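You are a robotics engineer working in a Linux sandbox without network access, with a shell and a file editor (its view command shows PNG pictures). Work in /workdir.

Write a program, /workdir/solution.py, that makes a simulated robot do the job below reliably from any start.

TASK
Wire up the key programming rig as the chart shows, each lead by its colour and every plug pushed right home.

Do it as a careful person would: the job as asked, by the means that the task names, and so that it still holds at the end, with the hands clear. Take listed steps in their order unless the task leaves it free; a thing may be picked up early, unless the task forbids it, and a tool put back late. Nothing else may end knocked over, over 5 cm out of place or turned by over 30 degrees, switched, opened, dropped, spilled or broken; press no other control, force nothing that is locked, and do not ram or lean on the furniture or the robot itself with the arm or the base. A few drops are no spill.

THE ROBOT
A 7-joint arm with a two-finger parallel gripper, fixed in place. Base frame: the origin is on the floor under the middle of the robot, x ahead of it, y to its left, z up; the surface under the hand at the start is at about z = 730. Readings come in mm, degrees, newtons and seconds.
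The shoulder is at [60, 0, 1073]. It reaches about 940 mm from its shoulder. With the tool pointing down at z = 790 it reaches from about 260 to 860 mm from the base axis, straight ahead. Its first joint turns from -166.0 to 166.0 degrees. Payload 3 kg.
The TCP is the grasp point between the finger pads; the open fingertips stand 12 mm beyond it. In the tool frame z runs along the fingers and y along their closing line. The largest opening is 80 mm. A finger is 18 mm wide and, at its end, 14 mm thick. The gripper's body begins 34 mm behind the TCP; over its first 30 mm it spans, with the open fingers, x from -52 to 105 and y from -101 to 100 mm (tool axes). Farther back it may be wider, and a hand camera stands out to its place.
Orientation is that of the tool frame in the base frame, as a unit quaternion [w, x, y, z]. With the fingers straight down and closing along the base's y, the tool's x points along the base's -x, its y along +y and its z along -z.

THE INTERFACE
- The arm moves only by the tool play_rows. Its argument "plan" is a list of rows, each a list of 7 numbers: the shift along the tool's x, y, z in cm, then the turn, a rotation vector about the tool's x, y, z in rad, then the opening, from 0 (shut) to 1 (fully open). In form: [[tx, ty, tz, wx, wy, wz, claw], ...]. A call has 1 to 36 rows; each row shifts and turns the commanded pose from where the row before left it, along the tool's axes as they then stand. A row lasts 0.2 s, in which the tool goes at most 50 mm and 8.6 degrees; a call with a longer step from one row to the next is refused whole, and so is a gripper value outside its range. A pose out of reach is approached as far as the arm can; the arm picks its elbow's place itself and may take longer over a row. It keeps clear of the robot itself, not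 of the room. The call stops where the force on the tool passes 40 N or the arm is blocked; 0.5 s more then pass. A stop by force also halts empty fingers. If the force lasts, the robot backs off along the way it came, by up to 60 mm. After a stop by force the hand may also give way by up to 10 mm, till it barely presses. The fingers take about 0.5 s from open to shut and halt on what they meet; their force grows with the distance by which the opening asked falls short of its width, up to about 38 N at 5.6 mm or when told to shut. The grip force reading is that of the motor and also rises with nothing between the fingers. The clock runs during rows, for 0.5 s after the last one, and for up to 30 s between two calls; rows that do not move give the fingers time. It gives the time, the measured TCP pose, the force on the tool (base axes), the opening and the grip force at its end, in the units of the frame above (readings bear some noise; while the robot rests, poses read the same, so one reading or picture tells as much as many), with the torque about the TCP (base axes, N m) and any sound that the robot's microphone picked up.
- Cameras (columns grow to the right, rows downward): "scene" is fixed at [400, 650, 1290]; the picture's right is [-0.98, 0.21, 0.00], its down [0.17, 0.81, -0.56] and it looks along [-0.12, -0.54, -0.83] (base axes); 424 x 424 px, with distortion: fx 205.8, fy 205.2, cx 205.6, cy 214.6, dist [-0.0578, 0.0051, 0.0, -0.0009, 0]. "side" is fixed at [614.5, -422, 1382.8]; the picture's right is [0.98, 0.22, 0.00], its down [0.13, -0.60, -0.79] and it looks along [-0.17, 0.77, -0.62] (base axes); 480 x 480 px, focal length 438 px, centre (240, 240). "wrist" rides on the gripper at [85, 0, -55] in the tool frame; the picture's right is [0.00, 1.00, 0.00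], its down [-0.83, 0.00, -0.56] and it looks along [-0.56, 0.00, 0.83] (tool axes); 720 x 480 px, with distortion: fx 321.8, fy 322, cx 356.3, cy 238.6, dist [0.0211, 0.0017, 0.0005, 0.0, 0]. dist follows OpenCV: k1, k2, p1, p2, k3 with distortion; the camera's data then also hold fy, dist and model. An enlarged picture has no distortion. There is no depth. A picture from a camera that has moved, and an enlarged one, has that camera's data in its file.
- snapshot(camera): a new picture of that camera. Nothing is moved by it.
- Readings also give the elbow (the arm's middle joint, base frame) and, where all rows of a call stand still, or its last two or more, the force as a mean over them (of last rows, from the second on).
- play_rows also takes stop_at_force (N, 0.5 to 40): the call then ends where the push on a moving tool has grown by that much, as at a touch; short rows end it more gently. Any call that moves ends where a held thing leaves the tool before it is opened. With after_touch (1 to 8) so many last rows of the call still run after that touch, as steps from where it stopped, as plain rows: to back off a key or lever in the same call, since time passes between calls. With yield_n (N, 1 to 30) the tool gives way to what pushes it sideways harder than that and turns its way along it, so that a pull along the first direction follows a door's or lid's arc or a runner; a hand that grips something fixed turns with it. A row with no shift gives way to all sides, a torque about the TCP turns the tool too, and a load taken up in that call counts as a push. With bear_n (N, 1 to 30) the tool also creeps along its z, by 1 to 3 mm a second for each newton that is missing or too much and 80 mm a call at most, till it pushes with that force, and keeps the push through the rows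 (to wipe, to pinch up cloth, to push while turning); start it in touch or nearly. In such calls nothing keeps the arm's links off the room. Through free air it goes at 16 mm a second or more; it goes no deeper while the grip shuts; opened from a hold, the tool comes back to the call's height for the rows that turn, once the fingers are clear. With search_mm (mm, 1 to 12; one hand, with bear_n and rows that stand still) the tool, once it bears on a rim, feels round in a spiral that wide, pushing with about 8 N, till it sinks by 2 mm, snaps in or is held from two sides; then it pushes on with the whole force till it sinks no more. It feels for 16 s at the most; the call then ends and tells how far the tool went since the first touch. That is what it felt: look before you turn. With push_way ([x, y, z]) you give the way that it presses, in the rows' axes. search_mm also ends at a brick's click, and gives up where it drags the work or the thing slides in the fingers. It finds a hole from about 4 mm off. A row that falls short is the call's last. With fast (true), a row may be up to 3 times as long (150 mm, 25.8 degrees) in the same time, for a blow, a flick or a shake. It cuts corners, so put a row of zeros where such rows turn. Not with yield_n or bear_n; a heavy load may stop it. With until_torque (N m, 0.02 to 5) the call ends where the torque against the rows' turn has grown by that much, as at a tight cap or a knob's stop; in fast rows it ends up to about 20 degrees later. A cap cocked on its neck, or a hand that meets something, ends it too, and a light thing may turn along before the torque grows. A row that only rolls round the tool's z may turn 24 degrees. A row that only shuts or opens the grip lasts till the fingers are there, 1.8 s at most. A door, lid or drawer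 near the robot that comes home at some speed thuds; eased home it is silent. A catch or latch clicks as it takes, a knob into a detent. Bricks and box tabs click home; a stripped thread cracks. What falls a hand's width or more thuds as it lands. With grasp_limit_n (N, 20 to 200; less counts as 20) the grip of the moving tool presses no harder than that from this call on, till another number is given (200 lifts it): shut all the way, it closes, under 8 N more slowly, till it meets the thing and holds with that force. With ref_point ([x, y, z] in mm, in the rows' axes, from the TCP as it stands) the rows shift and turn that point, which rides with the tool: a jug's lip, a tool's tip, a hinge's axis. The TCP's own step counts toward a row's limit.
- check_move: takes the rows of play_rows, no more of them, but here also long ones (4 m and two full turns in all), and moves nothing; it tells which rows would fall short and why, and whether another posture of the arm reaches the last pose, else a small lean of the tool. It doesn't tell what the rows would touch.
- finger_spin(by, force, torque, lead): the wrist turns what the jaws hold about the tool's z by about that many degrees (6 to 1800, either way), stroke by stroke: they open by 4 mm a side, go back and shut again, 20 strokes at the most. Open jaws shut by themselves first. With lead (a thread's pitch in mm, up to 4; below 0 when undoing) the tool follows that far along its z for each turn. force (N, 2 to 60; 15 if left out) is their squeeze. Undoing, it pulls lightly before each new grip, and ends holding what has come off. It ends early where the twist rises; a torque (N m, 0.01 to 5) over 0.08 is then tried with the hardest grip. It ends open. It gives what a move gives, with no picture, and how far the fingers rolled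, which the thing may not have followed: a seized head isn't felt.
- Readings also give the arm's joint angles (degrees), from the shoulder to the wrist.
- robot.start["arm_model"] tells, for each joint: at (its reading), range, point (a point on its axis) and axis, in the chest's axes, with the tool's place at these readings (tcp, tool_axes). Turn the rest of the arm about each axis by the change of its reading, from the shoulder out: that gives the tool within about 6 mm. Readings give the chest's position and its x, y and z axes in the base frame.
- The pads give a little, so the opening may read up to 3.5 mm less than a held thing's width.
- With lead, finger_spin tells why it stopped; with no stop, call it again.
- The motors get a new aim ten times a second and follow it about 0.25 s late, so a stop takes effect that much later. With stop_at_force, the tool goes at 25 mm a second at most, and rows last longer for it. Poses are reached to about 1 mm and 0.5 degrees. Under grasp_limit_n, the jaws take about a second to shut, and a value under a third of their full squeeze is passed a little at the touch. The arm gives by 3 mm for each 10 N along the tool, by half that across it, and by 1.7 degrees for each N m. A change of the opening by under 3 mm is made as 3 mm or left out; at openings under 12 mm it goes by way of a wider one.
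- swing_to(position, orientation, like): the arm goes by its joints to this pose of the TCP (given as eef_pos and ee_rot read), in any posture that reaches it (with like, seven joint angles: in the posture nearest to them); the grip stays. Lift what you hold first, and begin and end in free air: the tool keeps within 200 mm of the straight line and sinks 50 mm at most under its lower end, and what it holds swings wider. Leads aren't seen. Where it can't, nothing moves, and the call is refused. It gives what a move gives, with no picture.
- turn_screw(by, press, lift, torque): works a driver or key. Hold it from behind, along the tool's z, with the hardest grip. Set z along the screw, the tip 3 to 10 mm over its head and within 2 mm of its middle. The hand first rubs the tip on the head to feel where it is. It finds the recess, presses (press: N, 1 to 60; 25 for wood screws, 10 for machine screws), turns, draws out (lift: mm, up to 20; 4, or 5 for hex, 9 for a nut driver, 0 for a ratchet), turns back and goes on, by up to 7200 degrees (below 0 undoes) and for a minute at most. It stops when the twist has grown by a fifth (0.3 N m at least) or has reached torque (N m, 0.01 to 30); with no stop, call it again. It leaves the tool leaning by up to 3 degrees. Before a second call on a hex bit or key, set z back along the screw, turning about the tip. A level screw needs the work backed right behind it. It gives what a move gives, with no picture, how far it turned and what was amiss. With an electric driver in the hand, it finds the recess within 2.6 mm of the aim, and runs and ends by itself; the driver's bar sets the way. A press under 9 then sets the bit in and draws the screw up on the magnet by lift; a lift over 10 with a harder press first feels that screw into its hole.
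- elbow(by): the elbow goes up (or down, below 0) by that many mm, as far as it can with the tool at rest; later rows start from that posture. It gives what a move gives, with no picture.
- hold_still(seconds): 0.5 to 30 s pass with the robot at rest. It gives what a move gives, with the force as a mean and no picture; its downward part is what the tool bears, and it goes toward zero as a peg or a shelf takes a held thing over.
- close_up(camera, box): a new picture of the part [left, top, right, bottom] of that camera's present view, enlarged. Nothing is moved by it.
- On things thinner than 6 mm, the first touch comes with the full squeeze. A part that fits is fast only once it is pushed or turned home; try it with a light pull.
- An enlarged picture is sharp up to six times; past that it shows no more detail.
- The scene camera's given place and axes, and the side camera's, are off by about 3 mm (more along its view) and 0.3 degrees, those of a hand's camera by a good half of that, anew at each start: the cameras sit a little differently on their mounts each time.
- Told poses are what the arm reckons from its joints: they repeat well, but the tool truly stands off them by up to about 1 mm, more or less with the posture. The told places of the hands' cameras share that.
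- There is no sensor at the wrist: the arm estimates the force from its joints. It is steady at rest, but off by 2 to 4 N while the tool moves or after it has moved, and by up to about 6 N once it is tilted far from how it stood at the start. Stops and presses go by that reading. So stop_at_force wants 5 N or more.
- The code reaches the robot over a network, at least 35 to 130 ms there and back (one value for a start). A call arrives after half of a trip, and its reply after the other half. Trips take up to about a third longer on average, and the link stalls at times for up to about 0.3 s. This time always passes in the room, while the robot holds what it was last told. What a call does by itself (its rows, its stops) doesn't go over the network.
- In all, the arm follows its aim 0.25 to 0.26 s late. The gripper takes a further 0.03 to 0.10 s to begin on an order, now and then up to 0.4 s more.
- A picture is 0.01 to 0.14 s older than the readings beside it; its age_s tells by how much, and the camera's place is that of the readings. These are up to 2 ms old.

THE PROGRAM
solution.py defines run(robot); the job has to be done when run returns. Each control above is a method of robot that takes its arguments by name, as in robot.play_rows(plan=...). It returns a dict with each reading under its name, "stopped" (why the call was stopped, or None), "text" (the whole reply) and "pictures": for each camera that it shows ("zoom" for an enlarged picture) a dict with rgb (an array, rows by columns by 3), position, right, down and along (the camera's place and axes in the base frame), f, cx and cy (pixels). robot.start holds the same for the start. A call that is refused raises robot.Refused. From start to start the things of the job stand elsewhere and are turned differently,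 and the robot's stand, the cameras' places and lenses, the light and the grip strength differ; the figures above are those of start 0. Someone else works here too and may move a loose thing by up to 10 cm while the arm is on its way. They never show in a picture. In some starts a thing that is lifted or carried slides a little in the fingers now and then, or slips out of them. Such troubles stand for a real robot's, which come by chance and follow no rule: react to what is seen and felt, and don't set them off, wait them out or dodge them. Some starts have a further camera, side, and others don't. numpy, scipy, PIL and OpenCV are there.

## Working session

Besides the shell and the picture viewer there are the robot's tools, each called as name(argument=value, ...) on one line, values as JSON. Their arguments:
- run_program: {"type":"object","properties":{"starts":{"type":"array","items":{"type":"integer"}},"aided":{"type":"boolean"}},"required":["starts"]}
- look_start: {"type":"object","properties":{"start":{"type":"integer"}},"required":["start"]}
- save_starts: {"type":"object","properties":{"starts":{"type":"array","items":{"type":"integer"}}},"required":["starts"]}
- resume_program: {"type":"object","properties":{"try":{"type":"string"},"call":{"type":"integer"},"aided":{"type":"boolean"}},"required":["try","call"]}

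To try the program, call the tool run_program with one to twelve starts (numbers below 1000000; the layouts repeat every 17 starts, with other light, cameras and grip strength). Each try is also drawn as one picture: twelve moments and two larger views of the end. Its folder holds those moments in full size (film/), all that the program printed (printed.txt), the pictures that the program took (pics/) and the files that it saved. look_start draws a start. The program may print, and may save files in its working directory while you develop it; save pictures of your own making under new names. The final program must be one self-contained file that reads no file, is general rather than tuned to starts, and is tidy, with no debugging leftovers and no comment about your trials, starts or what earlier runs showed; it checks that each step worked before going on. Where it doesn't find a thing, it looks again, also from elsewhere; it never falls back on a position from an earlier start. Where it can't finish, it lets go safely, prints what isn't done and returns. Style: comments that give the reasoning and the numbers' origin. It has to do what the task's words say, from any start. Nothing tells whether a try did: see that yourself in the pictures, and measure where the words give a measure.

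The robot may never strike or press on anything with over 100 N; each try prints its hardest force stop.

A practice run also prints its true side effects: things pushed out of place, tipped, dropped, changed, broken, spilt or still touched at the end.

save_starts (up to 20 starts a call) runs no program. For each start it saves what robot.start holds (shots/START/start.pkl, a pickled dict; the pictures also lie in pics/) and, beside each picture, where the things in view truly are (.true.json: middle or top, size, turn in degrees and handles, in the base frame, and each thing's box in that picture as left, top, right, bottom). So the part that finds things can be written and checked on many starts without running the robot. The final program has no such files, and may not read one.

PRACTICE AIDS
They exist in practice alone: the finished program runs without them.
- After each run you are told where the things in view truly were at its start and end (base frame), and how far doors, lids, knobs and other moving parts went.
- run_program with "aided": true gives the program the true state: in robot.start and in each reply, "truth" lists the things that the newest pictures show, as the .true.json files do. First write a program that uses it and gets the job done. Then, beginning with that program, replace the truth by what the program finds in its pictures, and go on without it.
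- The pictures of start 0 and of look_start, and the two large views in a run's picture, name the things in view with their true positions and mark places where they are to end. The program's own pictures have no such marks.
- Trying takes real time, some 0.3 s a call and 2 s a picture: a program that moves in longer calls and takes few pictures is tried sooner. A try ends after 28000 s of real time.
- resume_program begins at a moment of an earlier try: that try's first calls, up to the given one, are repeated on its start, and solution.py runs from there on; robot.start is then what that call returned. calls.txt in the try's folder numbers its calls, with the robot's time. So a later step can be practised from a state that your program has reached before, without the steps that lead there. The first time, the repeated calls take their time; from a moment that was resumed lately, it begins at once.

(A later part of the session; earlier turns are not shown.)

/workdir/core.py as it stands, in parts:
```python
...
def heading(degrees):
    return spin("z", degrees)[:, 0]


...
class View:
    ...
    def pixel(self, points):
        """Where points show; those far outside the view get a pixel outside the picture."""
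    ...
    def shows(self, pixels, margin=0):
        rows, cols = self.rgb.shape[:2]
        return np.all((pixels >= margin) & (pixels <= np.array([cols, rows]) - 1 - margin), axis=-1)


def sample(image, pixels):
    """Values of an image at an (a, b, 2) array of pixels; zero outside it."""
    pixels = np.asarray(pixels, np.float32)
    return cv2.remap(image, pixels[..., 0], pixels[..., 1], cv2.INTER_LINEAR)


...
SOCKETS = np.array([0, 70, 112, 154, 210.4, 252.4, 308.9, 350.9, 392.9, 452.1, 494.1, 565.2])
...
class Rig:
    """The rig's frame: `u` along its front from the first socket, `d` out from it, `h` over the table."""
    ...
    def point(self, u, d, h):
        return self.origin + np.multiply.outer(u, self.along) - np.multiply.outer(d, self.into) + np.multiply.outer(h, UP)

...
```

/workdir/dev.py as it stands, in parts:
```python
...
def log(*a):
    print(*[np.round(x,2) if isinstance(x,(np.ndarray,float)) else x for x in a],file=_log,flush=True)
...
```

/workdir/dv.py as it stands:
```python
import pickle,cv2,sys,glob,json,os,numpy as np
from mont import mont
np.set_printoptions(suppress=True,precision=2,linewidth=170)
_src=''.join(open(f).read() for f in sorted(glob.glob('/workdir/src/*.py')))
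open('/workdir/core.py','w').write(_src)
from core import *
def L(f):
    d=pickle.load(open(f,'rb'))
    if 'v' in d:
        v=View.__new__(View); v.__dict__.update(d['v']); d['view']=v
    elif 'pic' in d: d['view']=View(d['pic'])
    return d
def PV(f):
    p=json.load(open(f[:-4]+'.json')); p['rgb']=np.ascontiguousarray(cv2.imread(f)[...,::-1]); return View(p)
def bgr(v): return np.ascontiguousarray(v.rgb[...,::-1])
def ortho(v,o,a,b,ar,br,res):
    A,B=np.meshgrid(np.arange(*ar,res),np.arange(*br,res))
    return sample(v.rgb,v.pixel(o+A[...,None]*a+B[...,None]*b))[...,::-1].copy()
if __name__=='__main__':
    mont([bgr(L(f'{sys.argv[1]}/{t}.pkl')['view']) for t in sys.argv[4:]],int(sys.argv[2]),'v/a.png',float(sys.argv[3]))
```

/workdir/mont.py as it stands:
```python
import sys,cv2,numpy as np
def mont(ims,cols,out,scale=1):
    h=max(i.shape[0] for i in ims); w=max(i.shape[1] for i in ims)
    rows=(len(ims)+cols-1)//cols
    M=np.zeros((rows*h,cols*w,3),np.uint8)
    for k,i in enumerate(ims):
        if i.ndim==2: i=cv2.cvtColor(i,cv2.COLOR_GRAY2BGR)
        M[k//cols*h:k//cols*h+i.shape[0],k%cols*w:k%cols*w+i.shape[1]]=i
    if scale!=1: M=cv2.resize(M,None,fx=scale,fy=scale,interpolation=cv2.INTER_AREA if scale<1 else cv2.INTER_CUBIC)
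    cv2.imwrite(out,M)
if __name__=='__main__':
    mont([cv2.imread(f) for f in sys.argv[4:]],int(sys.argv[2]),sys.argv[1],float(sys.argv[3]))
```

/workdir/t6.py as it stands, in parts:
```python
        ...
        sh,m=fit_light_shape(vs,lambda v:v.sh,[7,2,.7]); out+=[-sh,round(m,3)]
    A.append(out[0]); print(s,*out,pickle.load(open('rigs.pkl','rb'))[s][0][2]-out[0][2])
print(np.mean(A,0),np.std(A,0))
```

```bash
cd /workdir && cat runs/010_start0/log.txt | cut -c1-190 && python3 dv.py runs/010_start0 4 0.65 yellow_h2 yellow_s yellow_h3 yellow_after blue_h2 blue_s blue_h3 blue_after white_h2 white_s white_h3 white_after
```

```text
cal True [-0.01 -1.03 -0.23]
[385.29 530.44 730.72] 45.08
yellow [559.32 246.27 737.  ] 47.0
down t 11.6 e [-0.3 -0.2 -0.3] F [-0.7, 0.2, 1.3] T [-0.14, -0.05, -0.06] o 34.2 0.1 j [32.6, 35.4, -3.1, 127.2, 30.8, 9.1, -46.8] []
held [-0.53  0.   10.45]
grip t 12.7 e [-0.3 -0.3 -0.2] F [-0.7, 0.1, 1.2] T [-0.14, -0.06, -0.06] o 16.1 38.1 j [32.6, 35.4, -3.1, 127.2, 30.8, 9.1, -46.8] ['mean force: [-0.65, 0.15, 1.22]']
front t 17.0 e [-0.2 -0.4  0.2] F [-1.2, 0.5, 1.9] T [-0.1, 0.02, -0.03] o 16.1 37.3 j [21.9, 39.6, -9.5, 110.0, 27.6, 24.4, -54.4] []
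yellow 0 0 from [ 0.01  2.91 -0.92] at [ 0.38 -4.23 -0.82] F [ 0.49  1.63 -0.6 ] []
yellow 1.5 0 from [ 1.57  4.47 -0.22] at [ 0.52 -3.67 -0.82] F [-2.76  3.18 -0.2 ] []
yellow 3 0 from [ 2.84  3.76 -0.52] at [ 3.7  -1.47 -0.52] F [-1.92  9.97  2.5 ] []
yellow -1.5 0 from [-1.61  4.39 -0.32] at [-0.4  -2.89 -0.62] F [-0.36  4.45 -0.3 ] []
yellow -3 0 from [-2.46  4.39 -0.62] at [-2.6  -1.27 -0.52] F [-1.29  8.91  2.  ] []
yellow 0 1.5 from [0.22 4.54 1.18] at [ 0.66 -2.39  0.38] F [ 0.42  5.23 -1.9 ] []
yellow 0 3 from [-0.06  4.39  2.78] at [ 0.37 -1.4   2.18] F [-1.07  9.12  2.4 ] []
yellow 0 -1.5 from [ 0.29  5.03 -2.22] at [ 0.09 -3.1  -1.42] F [-1.13  1.27  1.2 ] []
yellow 0 -3 from [-0.34  5.1  -3.52] at [ 0.23 -1.26 -3.52] F [-1.42  4.52  2.2 ] []
yellow 4.5 0 from [ 4.75  5.25 -0.52] at [ 4.9  -1.4  -0.42] F [-1.21  4.17  1.4 ] []
yellow 0 -4.5 from [-0.27  5.31 -4.52] at [ 0.23 -1.26 -5.82] F [-0.72  5.94  1.8 ] []
d -2.0 at [ 0.09  0.58 -0.72] F [0.35 1.91 0.3 ] []
d -4.0 at [-0.05 -1.55 -0.32] F [-0.36  1.06  1.8 ] []
d -6.0 at [ 0.02 -3.17 -0.92] F [0.7  2.41 0.7 ] []
d -8.0 at [ 0.17 -4.73 -0.92] F [ 1.48  4.88 -0.5 ] []
d -10.0 at [ 0.1  -5.51 -1.02] F [ 1.05  6.29 -0.6 ] []
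d -12.0 at [ 0.31 -8.12 -1.02] F [-0.01  6.79 -0.2 ] []
d -14.0 at [ 0.17 -9.39 -1.02] F [-1.29  9.05  1.4 ] []
d -16.0 at [  0.17 -10.1   -0.92] F [-1.15 12.73  2.1 ] []
d -18.0 at [  0.32 -10.53  -0.72] F [-3.06 16.75  3.7 ] []
d -20.0 at [  0.32 -11.37  -0.92] F [-3.64 20.29  4.3 ] []
d -22.0 at [  0.39 -14.7   -1.02] F [-2.5  16.75  2.6 ] ['heard: snap']
d -24.0 at [  0.39 -15.4   -1.02] F [-4.13 21.35  4.2 ] []
blue [619.7 154.6 737. ] 53.0
down t 75.2 e [-1.4 -2.2  9.1] F [-7.1, -2.4, 21.0] T [0.46, 0.26, 0.08] o 34.6 2.2 j [19.3, 36.0, -2.4, 122.2, 30.7, 15.8, -64.9] []
held [-0.96  0.   20.11]
grip t 76.2 e [-1.1 -1.7  6.3] F [-3.0, 0.8, 13.4] T [0.08, -0.04, -0.01] o 15.8 37.7 j [19.8, 36.4, -2.6, 122.2, 30.7, 14.9, -64.5] ['mean force: [-4.21, -0.35, 14.81]']
front t 80.1 e [-1.5 -1.5  0.4] F [-1.0, 0.5, -1.0] T [-0.14, -0.01, 0.02] o 15.8 38.3 j [38.0, 29.1, -7.5, 129.0, 26.2, 13.9, -38.7] []
blue 0 0 from [0.02 5.15 0.24] at [ 0.17 -1.5   0.54] F [-0.22  4.31  2.  ] []
blue 1.5 0 from [1.64 5.78 0.64] at [ 2.01 -1.64  0.44] F [-1.92  5.16  1.6 ] []
blue 3 0 from [3.06 6.07 0.24] at [ 3.56 -1.5   0.44] F [-1.06  2.47  1.1 ] []
blue -1.5 0 from [-1.54  6.7   1.24] at [-1.53 -1.5   0.74] F [ 0.78 -0.07  0.2 ] []
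blue -3 0 from [-2.81  6.56  0.74] at [-3.16 -1.01  0.64] F [0.85 1.56 1.6 ] []
blue 0 1.5 from [0.02 6.56 1.54] at [-0.4  -0.94  1.74] F [-1.13  1.27  0.5 ] []
blue 0 3 from [-0.27  7.55  3.54] at [ 0.31 -1.22  3.44] F [0.35 2.05 0.8 ] []
blue 0 -1.5 from [-0.34  7.34 -0.66] at [ 0.24 -1.15 -1.16] F [-0.71  0.71  1.2 ] []
blue 0 -3 from [-0.2   7.34 -2.56] at [ 0.52 -0.72 -2.16] F [-0.99  1.13  0.2 ] []
blue 4.5 0 from [5.1  7.84 0.64] at [ 4.55 -0.08  0.74] F [2.05 1.06 0.4 ] []
blue 0 -4.5 from [ 0.23  8.05 -4.06] at [-0.47 -0.16 -3.96] F [-0.64  0.92 -0.3 ] []
d -2.0 at [-0.05  3.38  0.24] F [0.56 2.26 1.5 ] []
d -4.0 at [0.38 1.26 0.44] F [-0.   1.7  1.6] []
d -6.0 at [ 0.17 -1.22  0.34] F [-0.5   0.35  1.4 ] []
d -8.0 at [ 0.45 -1.64  0.04] F [-1.28  3.68  0.9 ] []
d -10.0 at [ 0.66 -1.71  0.34] F [-1.78 10.82  2.4 ] []
d -12.0 at [ 0.73 -1.78  0.34] F [-2.29 18.24  5.8 ] []
d -14.0 at [ 0.73 -1.78  0.34] F [-3.57 22.34  7.3 ] []
d -16.0 at [ 0.81 -1.85  0.44] F [-3.65 28.63  8.9 ] []
d -18.0 at [ 0.52 -2.28  0.04] F [-2.52 32.17  8.1 ] []
white [451.59 299.38 737.  ] 67.0
down t 135.7 e [-3.4 -3.9  0.8] F [-1.5, -1.1, 1.8] T [0.02, -0.31, 0.06] o 33.7 0.0 j [34.4, 29.8, 6.6, 139.5, 33.4, 2.5, -60.3] []
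held [-4.91  0.   12.33]
grip t 136.8 e [-3.4 -4.   0.8] F [-1.5, -1.1, 1.8] T [0.03, -0.32, 0.05] o 16.1 37.6 j [34.4, 29.8, 6.6, 139.5, 33.4, 2.4, -60.3] ['mean force: [-1.53, -1.16, 1.73]']
front t 140.7 e [-3.6 -4.1  0.7] F [-1.8, 1.3, 2.1] T [-0.2, -0.02, -0.08] o 16.1 38.2 j [69.2, 28.9, -12.3, 133.3, 23.5, 9.5, -9.3] []
white 0 0 from [0.55 8.61 0.69] at [0.21 0.05 0.99] F [-0.78  1.91  1.9 ] []
white 1.5 0 from [1.75 8.68 0.99] at [1.69 0.83 1.09] F [-1.98  2.4   1.2 ] []
white 3 0 from [2.88 9.1  1.09] at [3.18 0.62 1.29] F [-1.42  0.71  1.5 ] []
white -1.5 0 from [-1.57  9.17  1.39] at [-1.42  1.53  0.79] F [-1.13  0.42 -0.6 ] []
white -3 0 from [-2.56  9.45  1.09] at [-2.91  1.6   1.19] F [0.35 0.5  1.4 ] []
white 0 1.5 from [-0.02  9.45  2.59] at [0.42 1.82 2.39] F [-1.06  1.2   0.2 ] []
white 0 3 from [0.12 9.88 4.09] at [-0.01  1.25  3.69] F [-1.06  1.91 -0.2 ] []
white 0 -1.5 from [ 0.19 10.09 -0.21] at [-0.22  1.6  -0.51] F [ 0.   -0.14 -0.1 ] []
white 0 -3 from [ 0.33  9.67 -2.21] at [ 0.2   1.75 -2.21] F [0.42 1.13 0.8 ] []
white 4.5 0 from [ 4.86 10.52  0.79] at [4.94 2.39 0.59] F [-0.35 -0.21  1.4 ] []
white 0 -4.5 from [ 0.48 10.51 -3.41] at [-0.36  2.74 -3.51] F [0.85 1.98 0.9 ] []
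d -2.0 at [-0.58  5.63  1.09] F [-0.71  0.99 -0.2 ] []
d -4.0 at [-0.01  3.37  1.29] F [-0.78  1.34  0.7 ] []
d -6.0 at [0.56 1.11 1.29] F [-1.48 -0.07  1.5 ] []
d -8.0 at [ 0.35 -0.94  1.29] F [-1.91  0.21  1.3 ] []
d -10.0 at [-0.28 -1.86  1.39] F [-3.47  3.74  2.3 ] []
d -12.0 at [-0.21 -1.93  1.29] F [-3.41  9.05  4.4 ] []
d -14.0 at [-0.21 -1.93  1.39] F [-2.99 15.83  6.5 ] []
d -16.0 at [-0.36 -1.93  1.29] F [-1.87 22.62  7.6 ] []
d -18.0 at [-0.36 -1.93  1.39] F [-2.58 26.72  8.8 ] []
d -20.0 at [-0.43 -2.    1.39] F [-1.67 33.73 11.1 ] []
```

View /workdir/v/a.png

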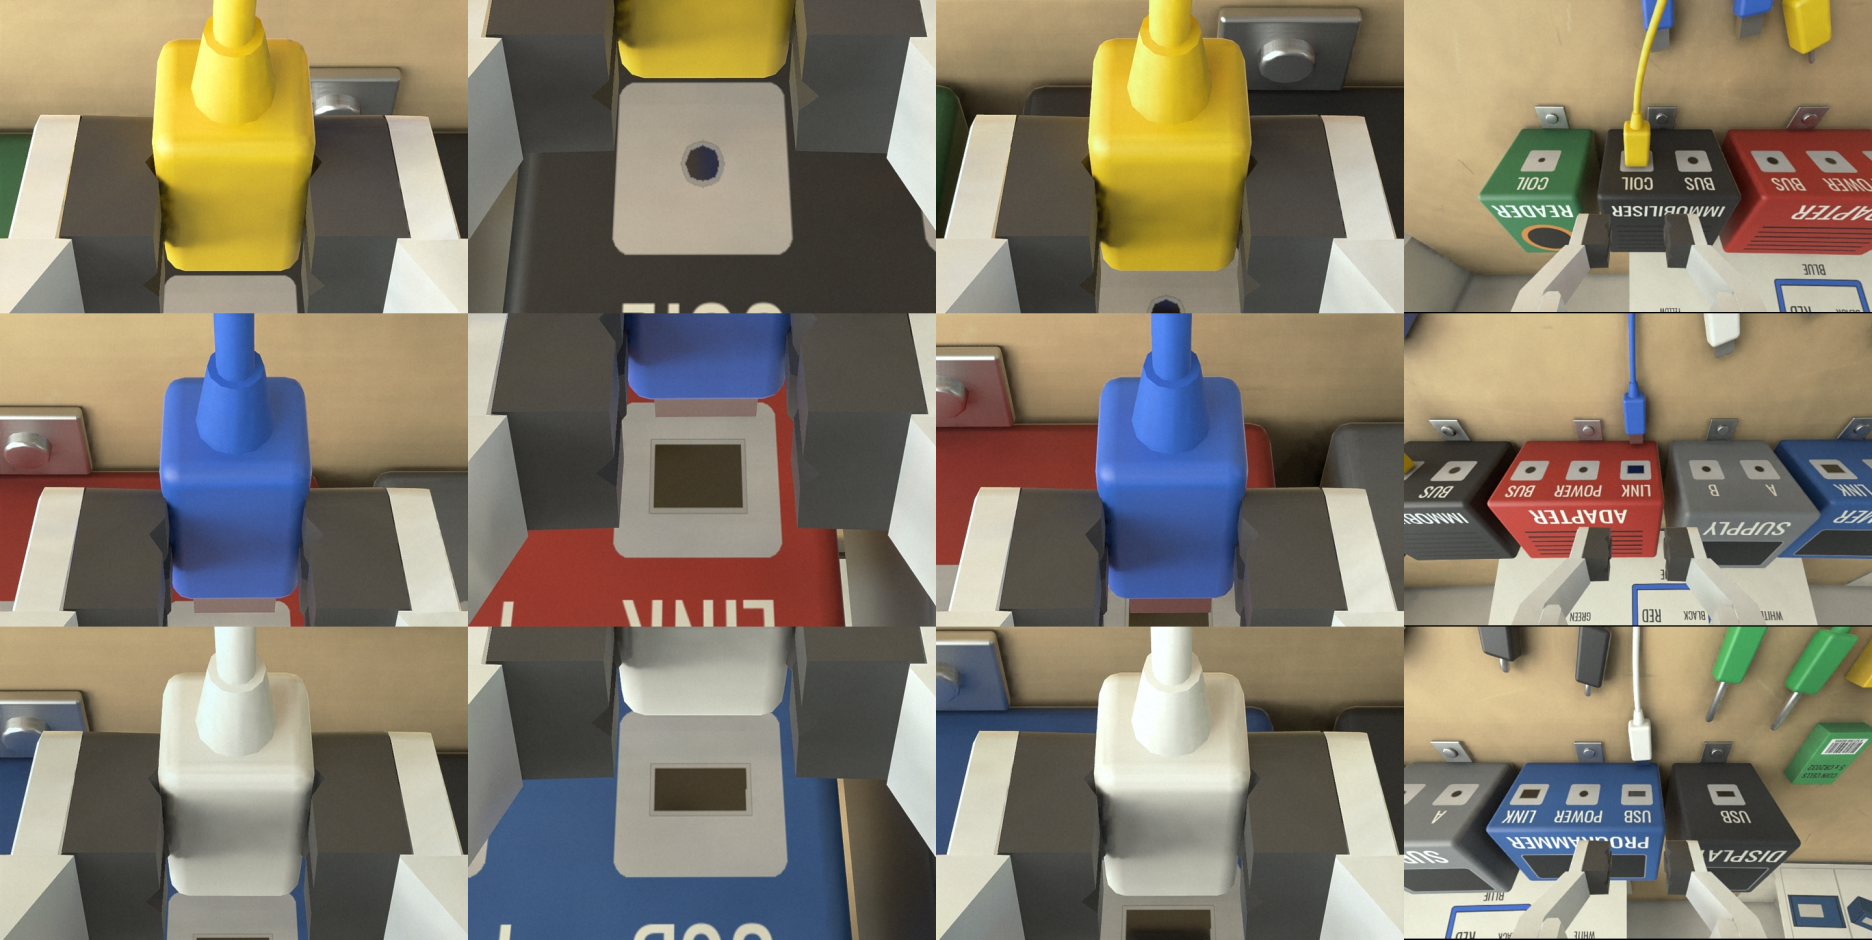

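```bash
cd /workdir && sed -n '20,30p' runs/010_start0/calls.txt | cut -c1-400; ls runs/010_start0 runs/010_start0/pics | head -60
```

```text
20 21.5 s play_rows
21 22.5 s play_rows
22 23.7 s play_rows
23 24.9 s play_rows
24 25.9 s play_rows
25 27.1 s play_rows
26 28.4 s play_rows
27 29.4 s play_rows
28 30.6 s play_rows
29 31.8 s play_rows
30 32.8 s play_rows
runs/010_start0:
blue_after.pkl
blue_h.pkl
blue_h2.pkl
blue_h3.pkl
blue_s.pkl
calls.txt
film
film.png
log.txt
pics
printed.txt
solution.py
white_after.pkl
white_h.pkl
white_h2.pkl
white_h3.pkl
white_s.pkl
yellow_after.pkl
yellow_h.pkl
yellow_h2.pkl
yellow_h3.pkl
yellow_s.pkl

runs/010_start0/pics:
000_scene.json
000_scene.png
000_side.json
000_side.png
000_wrist.json
000_wrist.png
002_zoom.json
002_zoom.png
003_zoom.json
003_zoom.png
004_wrist.json
004_wrist.png
006_wrist.json
006_wrist.png
009_wrist.json
009_wrist.png
016_zoom.json
016_zoom.png
018_zoom.json
018_zoom.png
019_zoom.json
019_zoom.png
060_zoom.json
060_zoom.png
080_wrist.json
080_wrist.png
087_zoom.json
087_zoom.png
089_zoom.json
089_zoom.png
090_zoom.json
090_zoom.png
131_zoom.json
131_zoom.png
147_wrist.json
```

View /workdir/runs/010_start0/film.png

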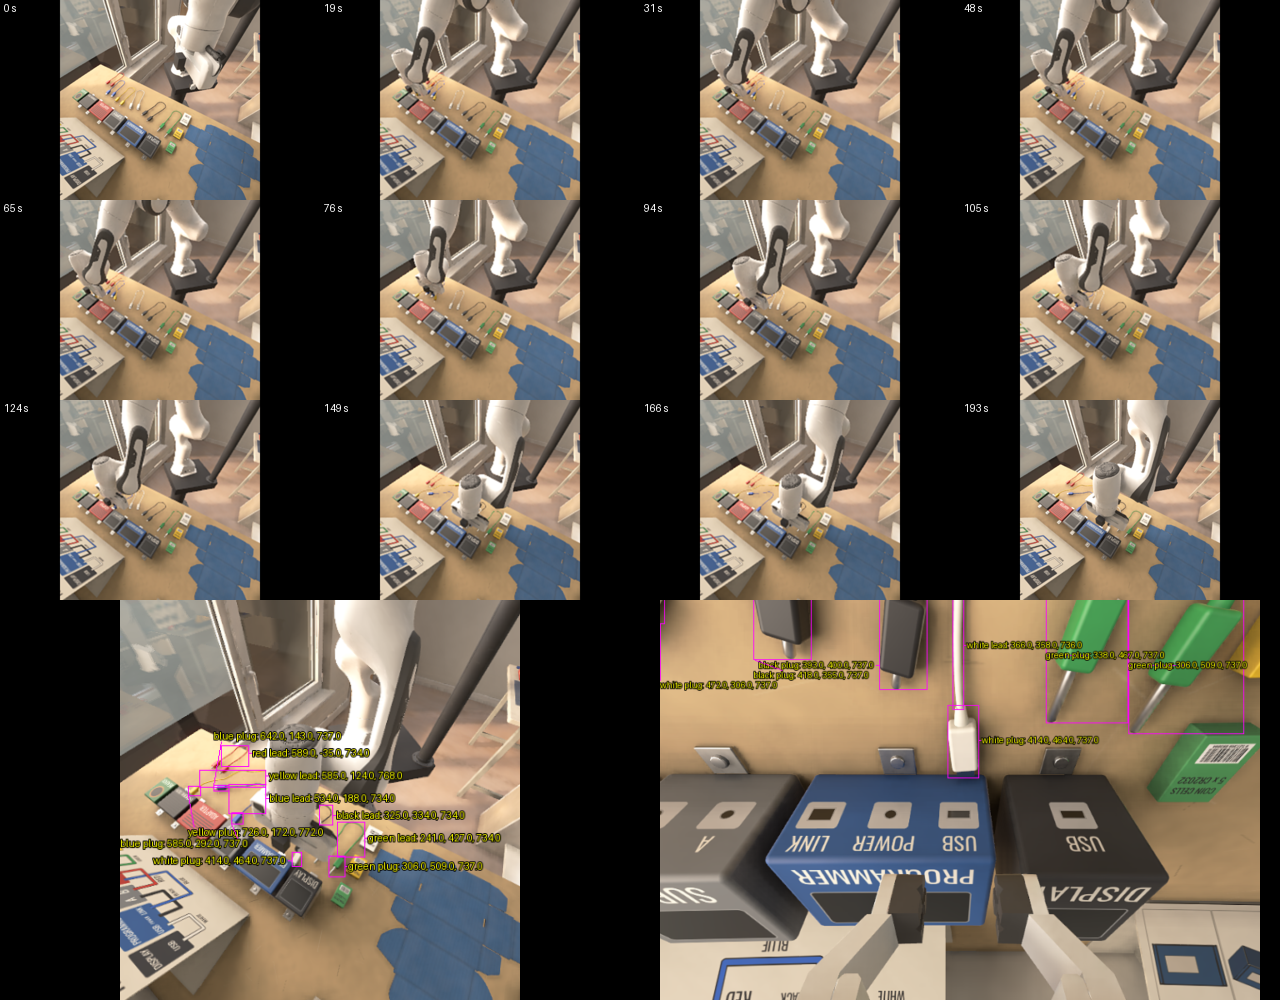

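```bash
cd /workdir && python3 - <<'E'
from dv import *
ims=[]
for f in ['runs/009_start0/s0z.pkl','runs/010_start0/white_s.pkl','runs/010_start0/blue_s.pkl']:
    im=bgr(L(f)['view'])[140:340,230:490]; ims.append(cv2.resize(cv2.convertScaleAbs(im,alpha=1.5),None,fx=2.4,fy=2.4,interpolation=cv2.INTER_CUBIC))
for s,i in [(0,2),(0,4),(3,2),(3,4),(5,2),(5,4)]:
    d=L(f'runs/008_start{s}/nearz{i}.pkl'); im=bgr(d['view'])[240:440,230:490]; ims.append(cv2.resize(im,None,fx=2.4,fy=2.4,interpolation=cv2.INTER_CUBIC))
mont(ims,3,'v/a.png',.8)
E
```

```text
(no output)
```

View /workdir/v/a.png

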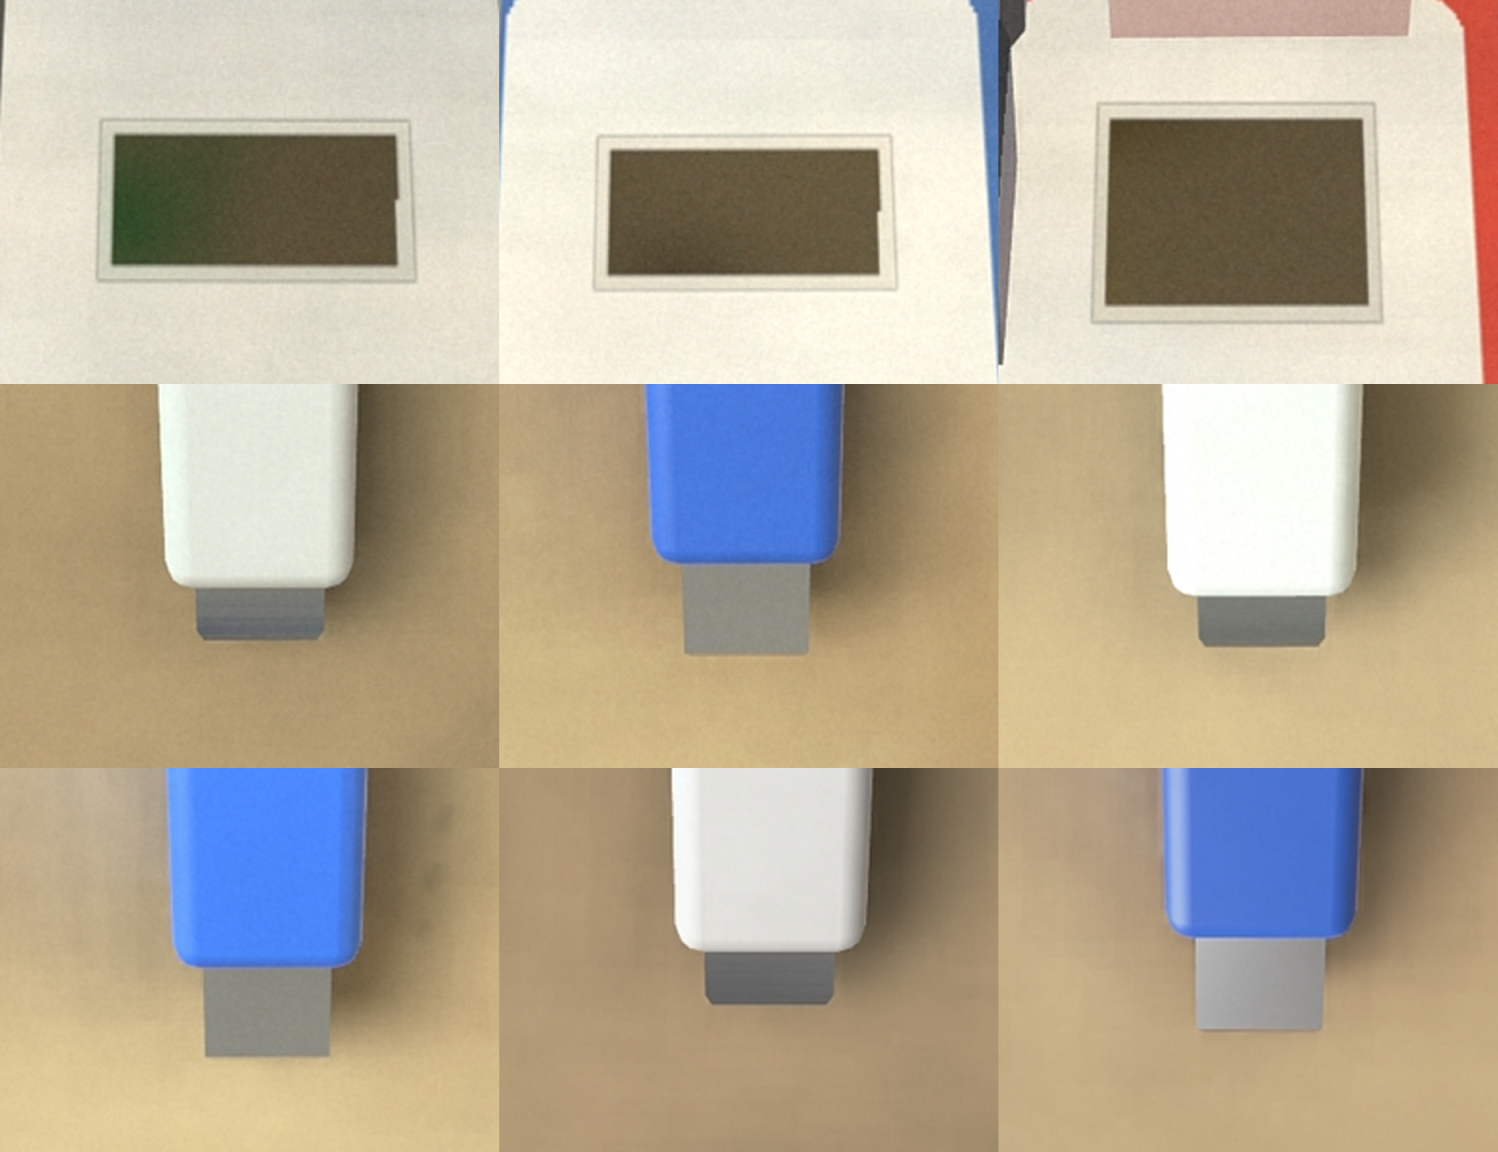

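```bash
cd /workdir && cat > t8.py <<'E'
from dv import *
R=pickle.load(open('rigs.pkl','rb'))
ims=[]
for s in range(12):
    rig=Rig(np.r_[R[s][0][:2],730],R[s][1])
    U,D=np.meshgrid(np.arange(-160,720,1.),np.arange(0,340,1.))
    P=rig.point(U,D,5.); best=np.full(U.shape,1e9); im=np.zeros(U.shape+(3,),np.uint8)
    for i in range(3):
        v=L(f'runs/008_start{s}/top{i}.pkl')['view']; px=v.pixel(P); c=np.linalg.norm(P-v.o,axis=-1)+1e5*~v.shows(px)
        m=c<best; best[m]=c[m]; im[m]=sample(bgr(v),px)[m]
    for k,c in zip(SOCKETS,[(255,255,255)]*2+[(0,0,0),(255,0,0),(0,0,0),(0,0,255),(255,0,0),(0,0,255)]+[(0,200,0)]*2+[(0,255,255)]*2): cv2.rectangle(im,(int(k+152),0),(int(k+168),12),c,-1)
    cv2.putText(im,str(s),(820,40),0,1,(0,0,255),2)
    ims.append(im)
mont(ims,2,'v/a.png',.95)
E
python3 t8.py
```

```text
(no output)
```

View /workdir/v/a.png

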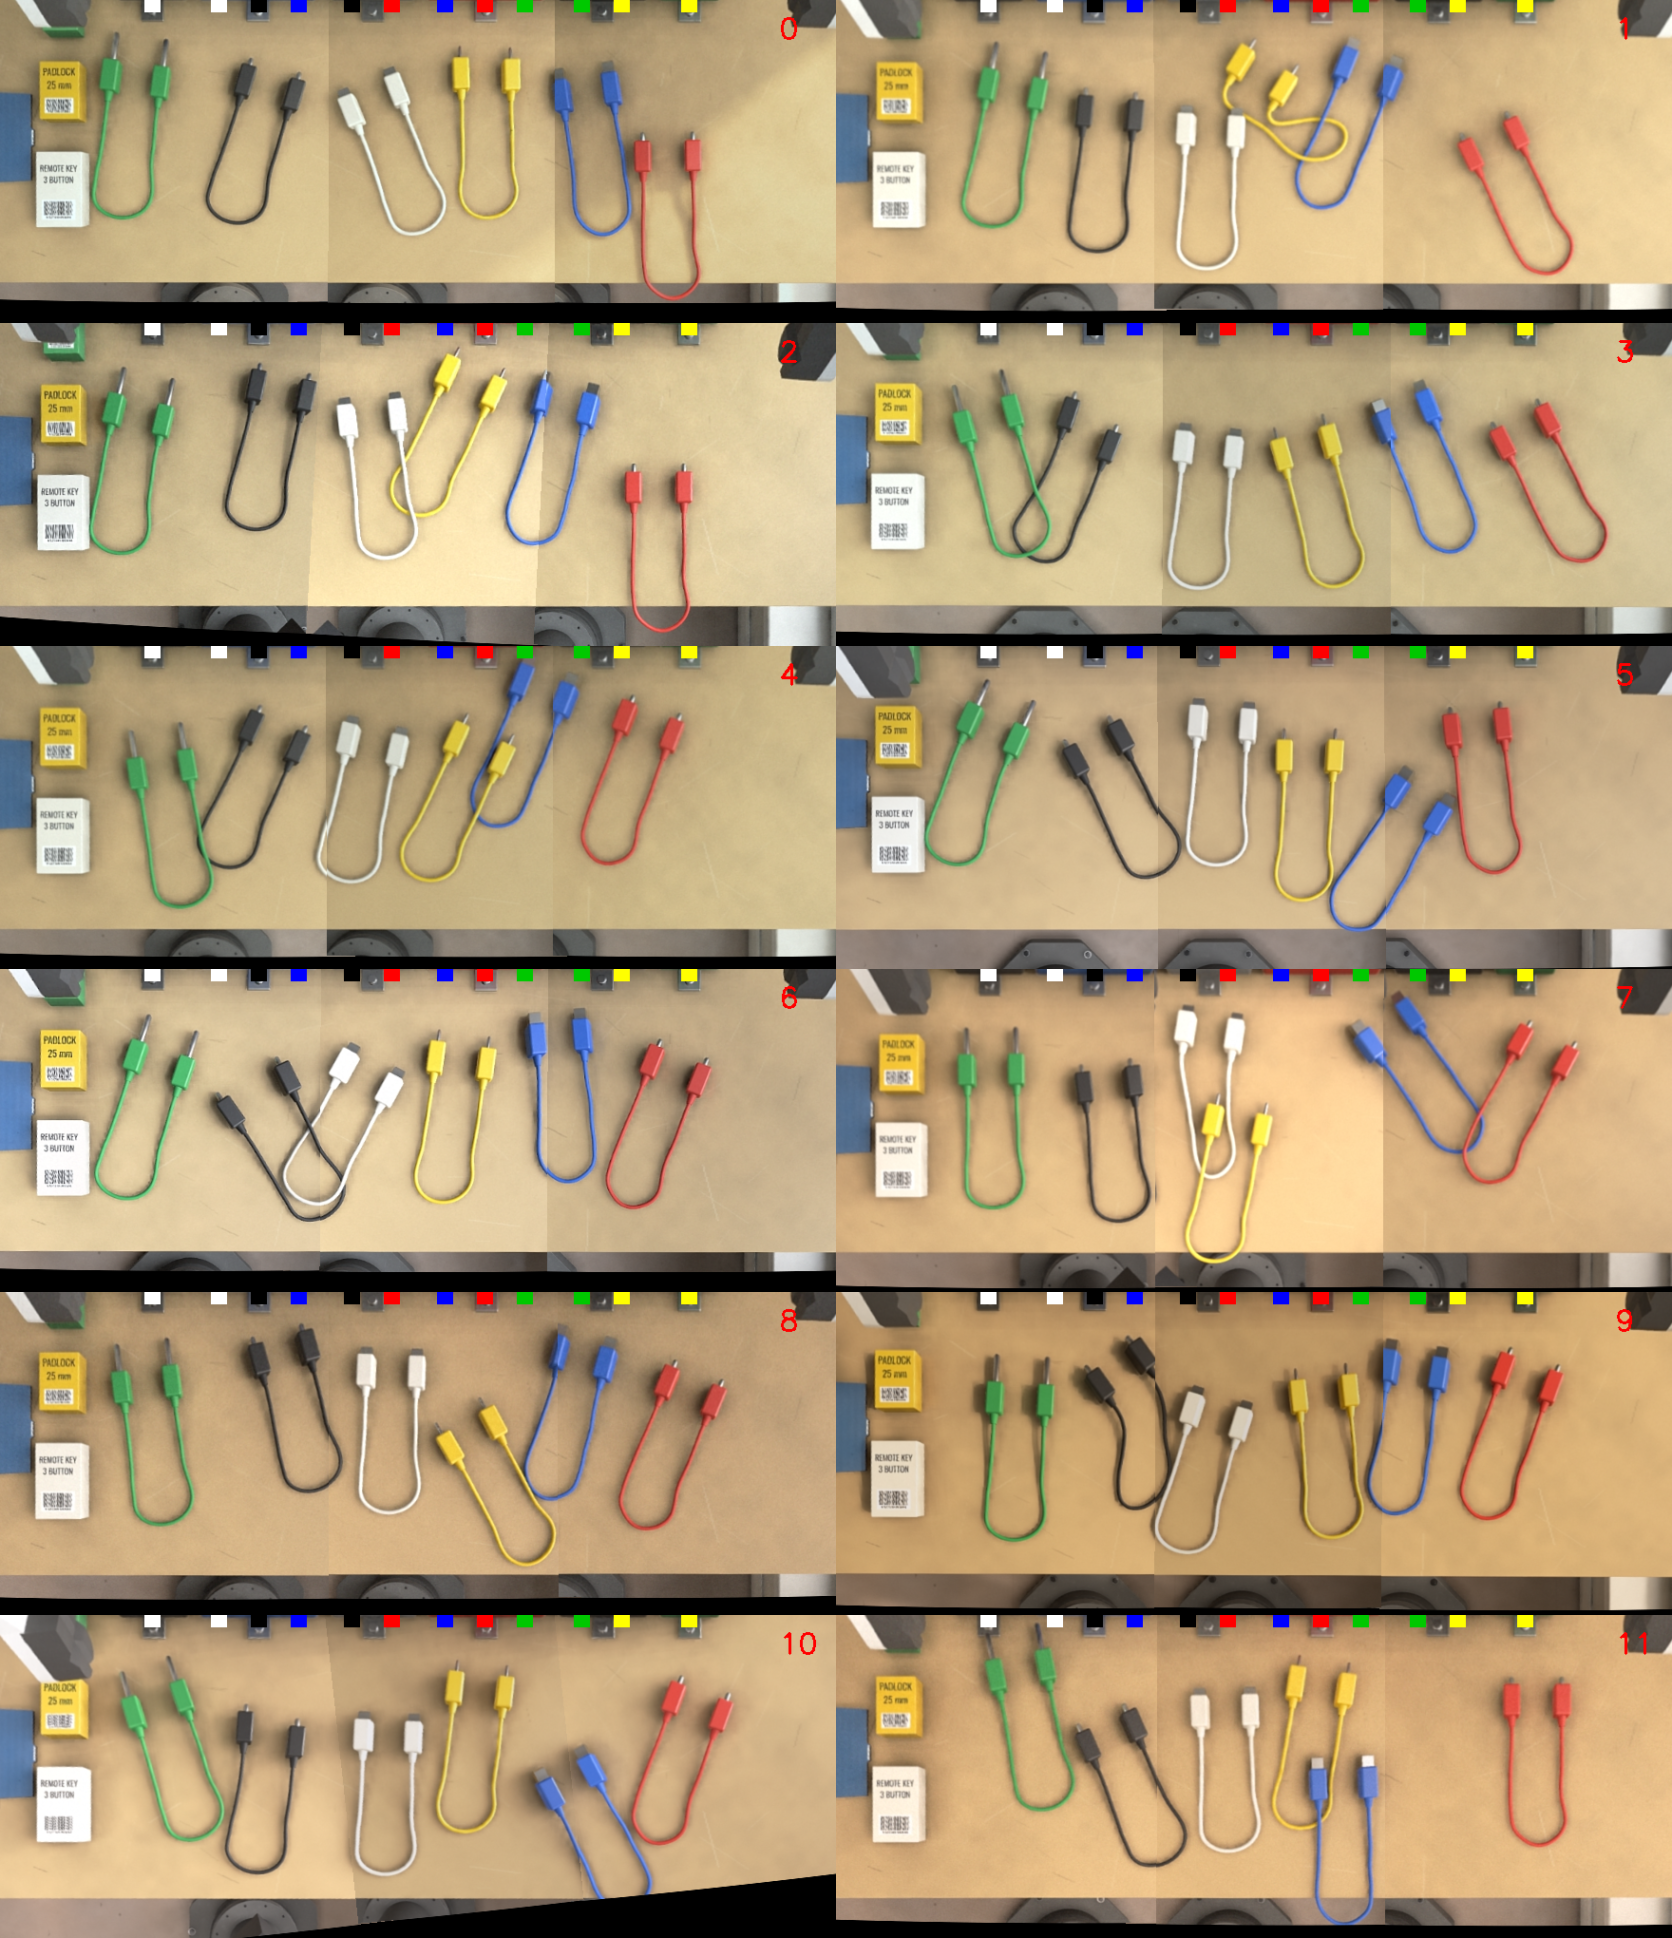

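```bash
cd /workdir && cat > t9.py <<'E'
from dv import *
R=pickle.load(open('rigs.pkl','rb'))
TIP=dict(white=9,blue=13,black=10,red=10,yellow=14,green=30)
st={}
for s in range(12):
    rig=Rig(np.r_[R[s][0][:2],730],R[s][1])
    for i in range(3):
        d=L(f'runs/008_start{s}/top{i}.pkl'); v=d['view']
        U,D=np.meshgrid(np.arange(-50,700,5.),np.arange(40,270,5.)); px=v.pixel(rig.point(U,D,0.)); ok=v.shows(px)
        tab=np.median(sample(v.rgb,px)[ok],0)
        if i==1: print(s,tab,end='; ')
        for t in d['truth']:
            if 'plug' not in t['name']: continue
            col=t['name'].split()[0]; y=t['yaw']+90; c=np.array(t['centre'])-(TIP[col]-12)/2*heading(y); c[2]=741
            p=v.pixel(c)
            if not v.shows(p,20) or p[1]>330: continue
            x,yy=p.round().astype(int); rgb=np.median(v.rgb[yy-2:yy+3,x-2:x+3].reshape(-1,3),0)
            l=np.log(rgb+10)-np.log(tab+10); st.setdefault(col,[]).append([l[0]-l[1],l[2]-l[1],l.max(),l.mean(),*rgb])
print()
for k,a in st.items(): print(k,len(a)); print(np.percentile(a,[0,5,50,95,100],axis=0))
E
python3 t9.py
```

```text
0 [195. 170. 127.]; 1 [211. 179. 132.]; 2 [227. 205. 160.]; 3 [183. 166. 126.]; 4 [178. 155. 116.]; 5 [192. 165. 128.]; 6 [217. 193. 154.]; 7 [237. 194. 143.]; 8 [193. 160. 121.]; 9 [181. 145.  97.]; 10 [190. 160. 121.]; 11 [213. 171. 122.]; 
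green 41
[[ -0.98  -0.3   -0.17  -0.57  53.   126.    60.  ]
 [ -0.96  -0.29  -0.15  -0.55  58.   135.    71.  ]
 [ -0.89  -0.26  -0.08  -0.47  71.   156.    88.  ]
 [ -0.84  -0.24  -0.01  -0.39  82.   189.   109.  ]
 [ -0.81  -0.23   0.15  -0.22  93.   209.   128.  ]]
black 48
[[-0.15  0.24 -0.99 -1.2  41.   36.   32.  ]
 [-0.15  0.24 -0.88 -1.11 46.05 42.5  39.2 ]
 [-0.13  0.26 -0.68 -0.89 65.5  62.   61.  ]
 [-0.11  0.28 -0.45 -0.67 87.3  85.3  86.95]
 [-0.09  0.29 -0.41 -0.62 90.   90.   94.  ]]
white 64
[[ -0.2    0.2    0.44   0.25 199.   199.   177.  ]
 [ -0.18   0.21   0.46   0.26 212.15 209.45 192.75]
 [ -0.14   0.23   0.53   0.33 245.   244.5  229.5 ]
 [ -0.1    0.27   0.6    0.39 255.   255.   255.  ]
 [ -0.09   0.28   0.71   0.49 255.   255.   255.  ]]
yellow 71
[[ -0.16  -1.21  -0.34  -0.81 140.   101.    13.  ]
 [ -0.13  -1.11   0.1   -0.26 215.   183.    41.5 ]
 [ -0.03  -0.76   0.21  -0.05 243.   214.    69.  ]
 [  0.01  -0.12   0.3    0.2  255.   247.5  162.  ]
 [  0.1   -0.04   0.34   0.23 255.   251.   186.  ]]
blue 49
[[ -0.68   0.45  -0.41  -0.75  56.    77.    92.  ]
 [ -0.66   0.63   0.35  -0.41  60.    96.8  170.8 ]
 [ -0.52   0.82   0.45  -0.26  76.   116.   209.  ]
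 [ -0.32   0.87   0.54  -0.01 128.4  157.6  241.8 ]
 [ -0.14   0.91   0.57   0.05 153.   174.   255.  ]]
```

```bash
cd /workdir && cat > src/c_plug.py <<'E'


# Length of each lead's metal tips in mm.
TIPS = {"white": 9, "blue": 13, "black": 10, "red": 10, "yellow": 14, "green": 30}
# Half the length, width and height of a plug's body, and the radius of its edges.
BODY, ROUND = np.array([15.0, 8.5, 7.5]), 2.0


def table_colour(view, rig):
    """The median colour of the table in front of the rig, which measures this picture's light."""
    u, d = np.meshgrid(np.arange(-50, 750, 4.0), np.arange(30, 280, 4.0))
    pixels = view.pixel(rig.point(u, d, 0))
    return np.median(sample(view.rgb, pixels)[view.shows(pixels)], 0)


def likeness(rgb, table):
    """For each lead colour, how much each pixel looks like it (0 to 1).

    Log ratios to the table's colour take out exposure and colour cast; each limit lies about
    halfway between the lead's colour and the nearest other one.
    """
    r, g, b = np.moveaxis(np.log((rgb.astype(np.float32) + 10) / (table + 10).astype(np.float32)), -1, 0)

    def over(value, limit, width):
        return np.clip((value - limit) / width + 0.5, 0, 1)

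    grey = over(b - g, 0.11, 0.1) * over(0.48, b - g, 0.1) * over(0.3, np.abs(r - g + 0.13), 0.1)
    return {"red": over(r - g, 0.45, 0.3),
            "green": over(g - r, 0.5, 0.3) * over(0.2, b - g, 0.2),
            "blue": over(b - g, 0.5, 0.15),
            "yellow": over(g - b, 0.25, 0.25) * over(0.3, np.abs(r - g), 0.1) * over(g, -0.5, 0.3),
            "white": grey * over(g, -0.2, 0.2),
            "black": grey * over(-0.45, g, 0.2)}
E
cat > t10.py <<'E'
from dv import *
R=pickle.load(open('rigs.pkl','rb'))
PAL=dict(red=(0,0,255),green=(0,200,0),blue=(255,80,0),yellow=(0,255,255),white=(255,255,255),black=(200,0,200))
def classes(v,tab):
    lk=likeness(cv2.GaussianBlur(v.rgb,(0,0),.7),tab)
    return np.clip(sum(lk[k][...,None]*np.array(PAL[k]) for k in lk),0,255).astype(np.uint8)
if __name__=='__main__':
    ims=[]
    for s,t in [(2,'top1'),(7,'top1'),(9,'top0'),(0,'top2'),(9,'near1'),(7,'near3')]:
        rig=Rig(np.r_[R[s][0][:2],730],R[s][1]); v=L(f'runs/008_start{s}/{t}.pkl')['view']
        ims+=[bgr(v),classes(v,table_colour(v,rig))]
    mont(ims,4,'v/a.png',.7)
E
python3 t10.py
```

```text
(no output)
```

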